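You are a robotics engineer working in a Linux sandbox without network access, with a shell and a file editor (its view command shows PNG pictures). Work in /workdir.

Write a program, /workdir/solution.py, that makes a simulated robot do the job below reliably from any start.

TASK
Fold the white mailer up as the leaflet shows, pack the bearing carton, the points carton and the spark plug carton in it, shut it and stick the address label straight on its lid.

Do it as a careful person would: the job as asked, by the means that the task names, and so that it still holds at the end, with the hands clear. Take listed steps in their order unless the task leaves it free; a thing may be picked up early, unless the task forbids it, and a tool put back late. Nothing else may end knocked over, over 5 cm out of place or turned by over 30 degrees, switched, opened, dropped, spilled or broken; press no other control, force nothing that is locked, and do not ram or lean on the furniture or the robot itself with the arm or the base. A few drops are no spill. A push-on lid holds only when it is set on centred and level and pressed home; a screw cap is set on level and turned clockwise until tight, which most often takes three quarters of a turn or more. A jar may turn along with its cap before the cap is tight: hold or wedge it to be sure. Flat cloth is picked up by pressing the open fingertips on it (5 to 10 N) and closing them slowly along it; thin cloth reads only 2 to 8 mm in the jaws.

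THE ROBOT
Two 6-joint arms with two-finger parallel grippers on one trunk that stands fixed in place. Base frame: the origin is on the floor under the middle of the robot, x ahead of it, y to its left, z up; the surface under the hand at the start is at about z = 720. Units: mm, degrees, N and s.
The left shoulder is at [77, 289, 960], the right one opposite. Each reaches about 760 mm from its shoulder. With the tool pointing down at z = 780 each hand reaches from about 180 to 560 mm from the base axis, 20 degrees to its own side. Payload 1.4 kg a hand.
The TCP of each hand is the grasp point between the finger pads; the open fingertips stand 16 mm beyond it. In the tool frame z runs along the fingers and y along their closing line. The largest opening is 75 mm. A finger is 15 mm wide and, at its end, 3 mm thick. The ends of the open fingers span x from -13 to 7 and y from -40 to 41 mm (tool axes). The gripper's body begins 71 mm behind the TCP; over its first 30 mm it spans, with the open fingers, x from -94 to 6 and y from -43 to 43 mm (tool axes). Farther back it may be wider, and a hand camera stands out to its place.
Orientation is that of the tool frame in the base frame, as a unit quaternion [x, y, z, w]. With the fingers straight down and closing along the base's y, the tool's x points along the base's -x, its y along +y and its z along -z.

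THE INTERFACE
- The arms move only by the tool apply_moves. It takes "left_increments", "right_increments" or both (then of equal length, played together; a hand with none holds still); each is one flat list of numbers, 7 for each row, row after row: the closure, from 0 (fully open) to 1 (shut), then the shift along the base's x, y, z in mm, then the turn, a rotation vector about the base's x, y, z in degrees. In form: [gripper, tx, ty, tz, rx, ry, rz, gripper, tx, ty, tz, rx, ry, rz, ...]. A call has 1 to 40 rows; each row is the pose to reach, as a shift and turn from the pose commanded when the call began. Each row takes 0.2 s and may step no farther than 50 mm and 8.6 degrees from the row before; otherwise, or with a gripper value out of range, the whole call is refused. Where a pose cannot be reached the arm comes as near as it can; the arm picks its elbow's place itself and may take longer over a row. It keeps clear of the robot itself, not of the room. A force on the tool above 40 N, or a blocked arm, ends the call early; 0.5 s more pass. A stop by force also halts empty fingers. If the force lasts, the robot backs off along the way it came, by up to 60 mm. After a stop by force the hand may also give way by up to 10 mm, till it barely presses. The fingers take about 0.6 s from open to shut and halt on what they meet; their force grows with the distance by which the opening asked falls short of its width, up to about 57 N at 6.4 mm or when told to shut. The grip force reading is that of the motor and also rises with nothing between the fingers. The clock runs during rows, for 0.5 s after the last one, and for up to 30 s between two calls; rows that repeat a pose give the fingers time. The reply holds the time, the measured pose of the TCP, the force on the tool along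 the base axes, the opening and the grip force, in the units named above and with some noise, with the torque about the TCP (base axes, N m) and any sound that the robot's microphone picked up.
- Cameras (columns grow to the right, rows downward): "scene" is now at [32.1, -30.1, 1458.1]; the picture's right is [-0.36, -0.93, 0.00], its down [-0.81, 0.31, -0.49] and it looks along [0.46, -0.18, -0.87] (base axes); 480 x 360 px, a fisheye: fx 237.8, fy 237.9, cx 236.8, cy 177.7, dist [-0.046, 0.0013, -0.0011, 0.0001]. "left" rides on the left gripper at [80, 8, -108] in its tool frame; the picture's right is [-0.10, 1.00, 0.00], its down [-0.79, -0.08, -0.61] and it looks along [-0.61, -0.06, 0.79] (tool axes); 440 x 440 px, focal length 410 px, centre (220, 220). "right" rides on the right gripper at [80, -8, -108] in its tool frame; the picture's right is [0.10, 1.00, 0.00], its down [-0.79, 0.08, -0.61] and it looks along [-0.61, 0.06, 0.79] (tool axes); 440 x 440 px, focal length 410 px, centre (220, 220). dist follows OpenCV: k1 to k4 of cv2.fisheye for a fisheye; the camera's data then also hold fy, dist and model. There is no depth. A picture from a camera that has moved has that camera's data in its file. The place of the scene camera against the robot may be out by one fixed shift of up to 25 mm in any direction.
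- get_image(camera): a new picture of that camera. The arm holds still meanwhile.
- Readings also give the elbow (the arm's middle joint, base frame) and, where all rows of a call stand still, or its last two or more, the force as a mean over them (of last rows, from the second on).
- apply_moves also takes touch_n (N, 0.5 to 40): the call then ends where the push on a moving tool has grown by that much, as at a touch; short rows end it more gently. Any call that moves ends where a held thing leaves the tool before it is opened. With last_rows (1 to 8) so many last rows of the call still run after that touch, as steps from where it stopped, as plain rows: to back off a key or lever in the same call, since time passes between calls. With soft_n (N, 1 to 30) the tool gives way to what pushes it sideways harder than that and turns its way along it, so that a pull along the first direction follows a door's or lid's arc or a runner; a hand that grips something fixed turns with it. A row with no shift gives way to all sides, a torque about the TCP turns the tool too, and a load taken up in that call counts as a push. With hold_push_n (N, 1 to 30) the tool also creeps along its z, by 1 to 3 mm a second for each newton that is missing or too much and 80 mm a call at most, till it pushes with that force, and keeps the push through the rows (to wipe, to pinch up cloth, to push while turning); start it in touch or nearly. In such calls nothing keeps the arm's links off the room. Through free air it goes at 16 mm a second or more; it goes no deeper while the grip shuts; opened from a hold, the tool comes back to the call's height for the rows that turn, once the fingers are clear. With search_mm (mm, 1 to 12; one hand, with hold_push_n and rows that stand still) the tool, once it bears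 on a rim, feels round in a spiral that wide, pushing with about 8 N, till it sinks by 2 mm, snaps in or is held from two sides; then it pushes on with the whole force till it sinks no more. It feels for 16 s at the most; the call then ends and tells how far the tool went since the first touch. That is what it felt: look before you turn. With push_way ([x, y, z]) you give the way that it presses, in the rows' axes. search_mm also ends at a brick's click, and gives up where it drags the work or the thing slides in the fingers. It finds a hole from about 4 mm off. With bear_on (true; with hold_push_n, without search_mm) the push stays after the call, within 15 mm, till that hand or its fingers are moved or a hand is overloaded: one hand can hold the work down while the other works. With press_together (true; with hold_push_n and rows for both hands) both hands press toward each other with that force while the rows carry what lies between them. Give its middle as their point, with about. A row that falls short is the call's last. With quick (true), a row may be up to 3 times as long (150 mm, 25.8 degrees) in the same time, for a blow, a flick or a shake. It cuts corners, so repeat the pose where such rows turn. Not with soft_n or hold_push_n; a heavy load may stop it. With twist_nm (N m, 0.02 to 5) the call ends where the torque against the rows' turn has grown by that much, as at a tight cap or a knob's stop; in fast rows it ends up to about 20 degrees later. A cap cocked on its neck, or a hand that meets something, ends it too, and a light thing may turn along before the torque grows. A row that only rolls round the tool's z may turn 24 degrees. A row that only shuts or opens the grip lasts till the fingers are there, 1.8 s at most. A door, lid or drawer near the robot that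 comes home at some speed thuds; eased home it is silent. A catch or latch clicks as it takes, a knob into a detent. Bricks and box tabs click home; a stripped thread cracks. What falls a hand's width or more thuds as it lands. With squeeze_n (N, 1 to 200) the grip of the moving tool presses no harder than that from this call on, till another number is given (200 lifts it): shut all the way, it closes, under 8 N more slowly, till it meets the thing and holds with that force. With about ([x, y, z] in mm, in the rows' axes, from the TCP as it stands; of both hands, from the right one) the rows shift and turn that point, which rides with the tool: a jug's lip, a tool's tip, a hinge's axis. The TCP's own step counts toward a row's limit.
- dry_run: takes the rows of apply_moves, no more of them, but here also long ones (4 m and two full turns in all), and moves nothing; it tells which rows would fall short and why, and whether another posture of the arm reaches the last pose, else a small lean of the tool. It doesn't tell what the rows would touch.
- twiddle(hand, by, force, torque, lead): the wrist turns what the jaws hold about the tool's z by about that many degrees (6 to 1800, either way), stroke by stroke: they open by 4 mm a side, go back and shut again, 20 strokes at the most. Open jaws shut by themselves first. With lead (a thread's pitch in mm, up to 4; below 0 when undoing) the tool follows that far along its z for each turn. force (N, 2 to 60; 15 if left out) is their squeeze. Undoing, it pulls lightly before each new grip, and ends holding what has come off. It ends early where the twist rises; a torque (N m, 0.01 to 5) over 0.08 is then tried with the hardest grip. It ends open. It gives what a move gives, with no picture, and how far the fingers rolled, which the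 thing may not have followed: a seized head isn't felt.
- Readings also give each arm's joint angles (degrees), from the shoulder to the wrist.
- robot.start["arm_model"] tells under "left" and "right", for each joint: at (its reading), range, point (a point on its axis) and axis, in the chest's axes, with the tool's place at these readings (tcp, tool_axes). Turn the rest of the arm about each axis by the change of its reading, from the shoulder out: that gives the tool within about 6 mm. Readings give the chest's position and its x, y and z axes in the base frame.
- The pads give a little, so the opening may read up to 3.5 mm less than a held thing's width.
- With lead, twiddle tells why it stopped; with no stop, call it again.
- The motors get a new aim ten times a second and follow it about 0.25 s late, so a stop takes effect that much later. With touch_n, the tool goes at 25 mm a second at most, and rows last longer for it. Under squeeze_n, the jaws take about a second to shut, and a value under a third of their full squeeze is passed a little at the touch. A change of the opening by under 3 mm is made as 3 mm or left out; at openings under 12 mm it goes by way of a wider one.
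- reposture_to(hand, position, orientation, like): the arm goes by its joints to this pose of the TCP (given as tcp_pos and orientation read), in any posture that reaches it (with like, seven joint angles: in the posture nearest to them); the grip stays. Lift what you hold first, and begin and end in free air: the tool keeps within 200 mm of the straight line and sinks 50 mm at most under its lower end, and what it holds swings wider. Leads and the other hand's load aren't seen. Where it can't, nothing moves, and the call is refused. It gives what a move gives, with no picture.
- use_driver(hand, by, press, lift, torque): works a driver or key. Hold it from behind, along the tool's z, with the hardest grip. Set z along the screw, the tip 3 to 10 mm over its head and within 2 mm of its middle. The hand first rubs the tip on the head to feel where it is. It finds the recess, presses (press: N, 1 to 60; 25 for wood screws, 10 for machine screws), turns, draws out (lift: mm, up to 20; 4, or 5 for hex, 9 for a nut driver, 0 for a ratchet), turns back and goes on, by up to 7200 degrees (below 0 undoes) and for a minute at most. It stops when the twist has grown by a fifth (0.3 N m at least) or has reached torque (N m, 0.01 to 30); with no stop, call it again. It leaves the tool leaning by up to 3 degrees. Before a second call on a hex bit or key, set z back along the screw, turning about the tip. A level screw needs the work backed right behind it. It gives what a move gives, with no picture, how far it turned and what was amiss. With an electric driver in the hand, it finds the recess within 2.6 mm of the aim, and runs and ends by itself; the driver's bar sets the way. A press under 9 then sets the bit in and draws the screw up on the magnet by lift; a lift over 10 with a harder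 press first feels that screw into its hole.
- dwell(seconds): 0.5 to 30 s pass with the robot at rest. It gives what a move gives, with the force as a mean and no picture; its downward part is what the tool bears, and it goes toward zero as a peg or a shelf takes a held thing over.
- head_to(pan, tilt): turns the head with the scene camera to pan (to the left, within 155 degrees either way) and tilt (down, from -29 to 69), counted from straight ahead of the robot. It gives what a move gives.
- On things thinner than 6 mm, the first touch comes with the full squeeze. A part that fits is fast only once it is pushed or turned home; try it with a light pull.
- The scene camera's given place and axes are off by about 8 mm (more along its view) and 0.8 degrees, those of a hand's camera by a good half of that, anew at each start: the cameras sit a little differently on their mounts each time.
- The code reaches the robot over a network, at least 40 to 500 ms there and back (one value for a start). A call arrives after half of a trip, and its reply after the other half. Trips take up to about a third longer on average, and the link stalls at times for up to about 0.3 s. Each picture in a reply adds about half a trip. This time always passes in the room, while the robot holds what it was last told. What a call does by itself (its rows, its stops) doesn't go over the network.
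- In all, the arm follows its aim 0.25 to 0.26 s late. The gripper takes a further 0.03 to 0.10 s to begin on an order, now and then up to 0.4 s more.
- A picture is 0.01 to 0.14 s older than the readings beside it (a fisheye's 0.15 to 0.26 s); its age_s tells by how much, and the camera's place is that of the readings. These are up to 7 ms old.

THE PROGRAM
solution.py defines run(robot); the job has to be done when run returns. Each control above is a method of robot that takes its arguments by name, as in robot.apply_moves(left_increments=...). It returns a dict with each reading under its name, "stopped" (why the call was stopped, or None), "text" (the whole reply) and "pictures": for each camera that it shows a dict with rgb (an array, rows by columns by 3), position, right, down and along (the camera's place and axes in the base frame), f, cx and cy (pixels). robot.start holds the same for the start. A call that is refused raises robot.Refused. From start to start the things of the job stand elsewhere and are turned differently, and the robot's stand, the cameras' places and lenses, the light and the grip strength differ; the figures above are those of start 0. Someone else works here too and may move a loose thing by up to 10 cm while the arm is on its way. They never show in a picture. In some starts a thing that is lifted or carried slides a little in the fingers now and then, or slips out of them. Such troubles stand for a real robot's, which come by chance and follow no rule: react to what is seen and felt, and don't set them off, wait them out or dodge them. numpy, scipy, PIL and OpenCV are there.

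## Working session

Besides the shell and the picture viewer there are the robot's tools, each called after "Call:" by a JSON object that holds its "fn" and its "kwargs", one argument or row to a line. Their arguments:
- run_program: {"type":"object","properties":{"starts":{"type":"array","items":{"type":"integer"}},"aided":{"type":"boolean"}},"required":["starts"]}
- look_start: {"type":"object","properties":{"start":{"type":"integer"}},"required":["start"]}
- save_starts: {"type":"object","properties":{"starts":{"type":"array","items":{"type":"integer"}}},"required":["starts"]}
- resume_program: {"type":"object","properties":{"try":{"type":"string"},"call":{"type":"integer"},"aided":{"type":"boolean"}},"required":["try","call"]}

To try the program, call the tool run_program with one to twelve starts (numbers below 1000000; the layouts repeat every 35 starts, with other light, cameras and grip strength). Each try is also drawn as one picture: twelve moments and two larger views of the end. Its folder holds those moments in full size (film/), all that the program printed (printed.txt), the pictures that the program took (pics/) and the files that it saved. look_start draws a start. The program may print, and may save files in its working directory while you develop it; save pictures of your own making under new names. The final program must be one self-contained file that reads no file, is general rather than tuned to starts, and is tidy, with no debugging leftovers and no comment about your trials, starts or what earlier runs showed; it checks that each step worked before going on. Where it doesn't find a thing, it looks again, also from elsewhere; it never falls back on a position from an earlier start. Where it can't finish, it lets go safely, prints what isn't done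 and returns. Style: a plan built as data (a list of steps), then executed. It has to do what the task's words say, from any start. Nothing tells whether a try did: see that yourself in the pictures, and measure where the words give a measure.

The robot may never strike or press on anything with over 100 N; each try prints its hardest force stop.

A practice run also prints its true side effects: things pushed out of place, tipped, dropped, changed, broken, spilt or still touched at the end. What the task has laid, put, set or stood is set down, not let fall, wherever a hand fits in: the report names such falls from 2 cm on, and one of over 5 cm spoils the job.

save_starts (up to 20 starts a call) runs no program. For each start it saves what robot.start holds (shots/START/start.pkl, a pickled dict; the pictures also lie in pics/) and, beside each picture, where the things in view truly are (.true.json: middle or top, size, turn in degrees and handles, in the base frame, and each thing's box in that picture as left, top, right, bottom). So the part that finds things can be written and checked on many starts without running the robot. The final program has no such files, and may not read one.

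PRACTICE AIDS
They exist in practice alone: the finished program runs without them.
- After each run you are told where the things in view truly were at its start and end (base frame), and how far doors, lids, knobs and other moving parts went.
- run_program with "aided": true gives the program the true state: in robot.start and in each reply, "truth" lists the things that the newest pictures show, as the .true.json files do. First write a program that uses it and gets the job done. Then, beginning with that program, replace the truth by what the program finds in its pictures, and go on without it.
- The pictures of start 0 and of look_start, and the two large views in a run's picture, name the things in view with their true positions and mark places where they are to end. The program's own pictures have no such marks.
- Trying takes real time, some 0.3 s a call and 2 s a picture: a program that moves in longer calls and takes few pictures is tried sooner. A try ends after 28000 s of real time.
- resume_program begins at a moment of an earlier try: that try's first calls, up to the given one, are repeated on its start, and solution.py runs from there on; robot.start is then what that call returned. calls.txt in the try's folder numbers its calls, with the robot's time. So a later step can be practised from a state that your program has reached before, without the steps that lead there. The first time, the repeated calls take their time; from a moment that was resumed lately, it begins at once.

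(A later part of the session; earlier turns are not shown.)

View /workdir/v/a.png

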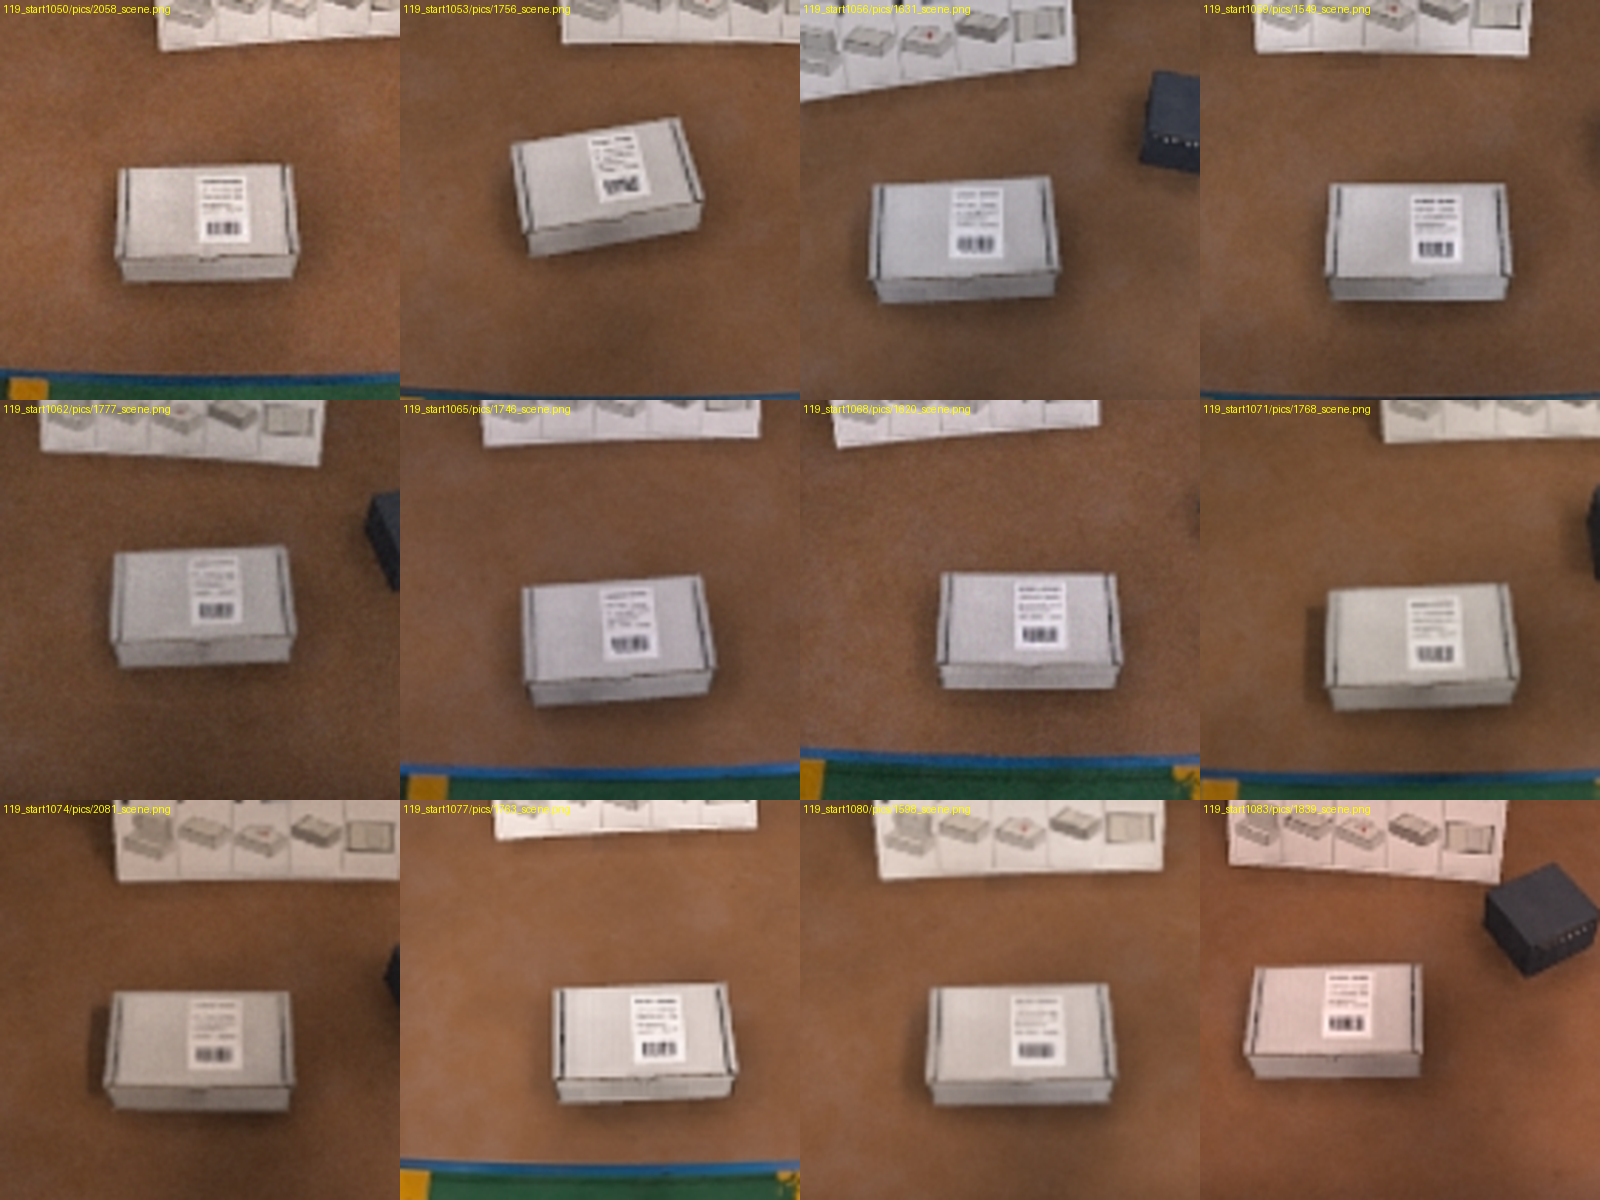

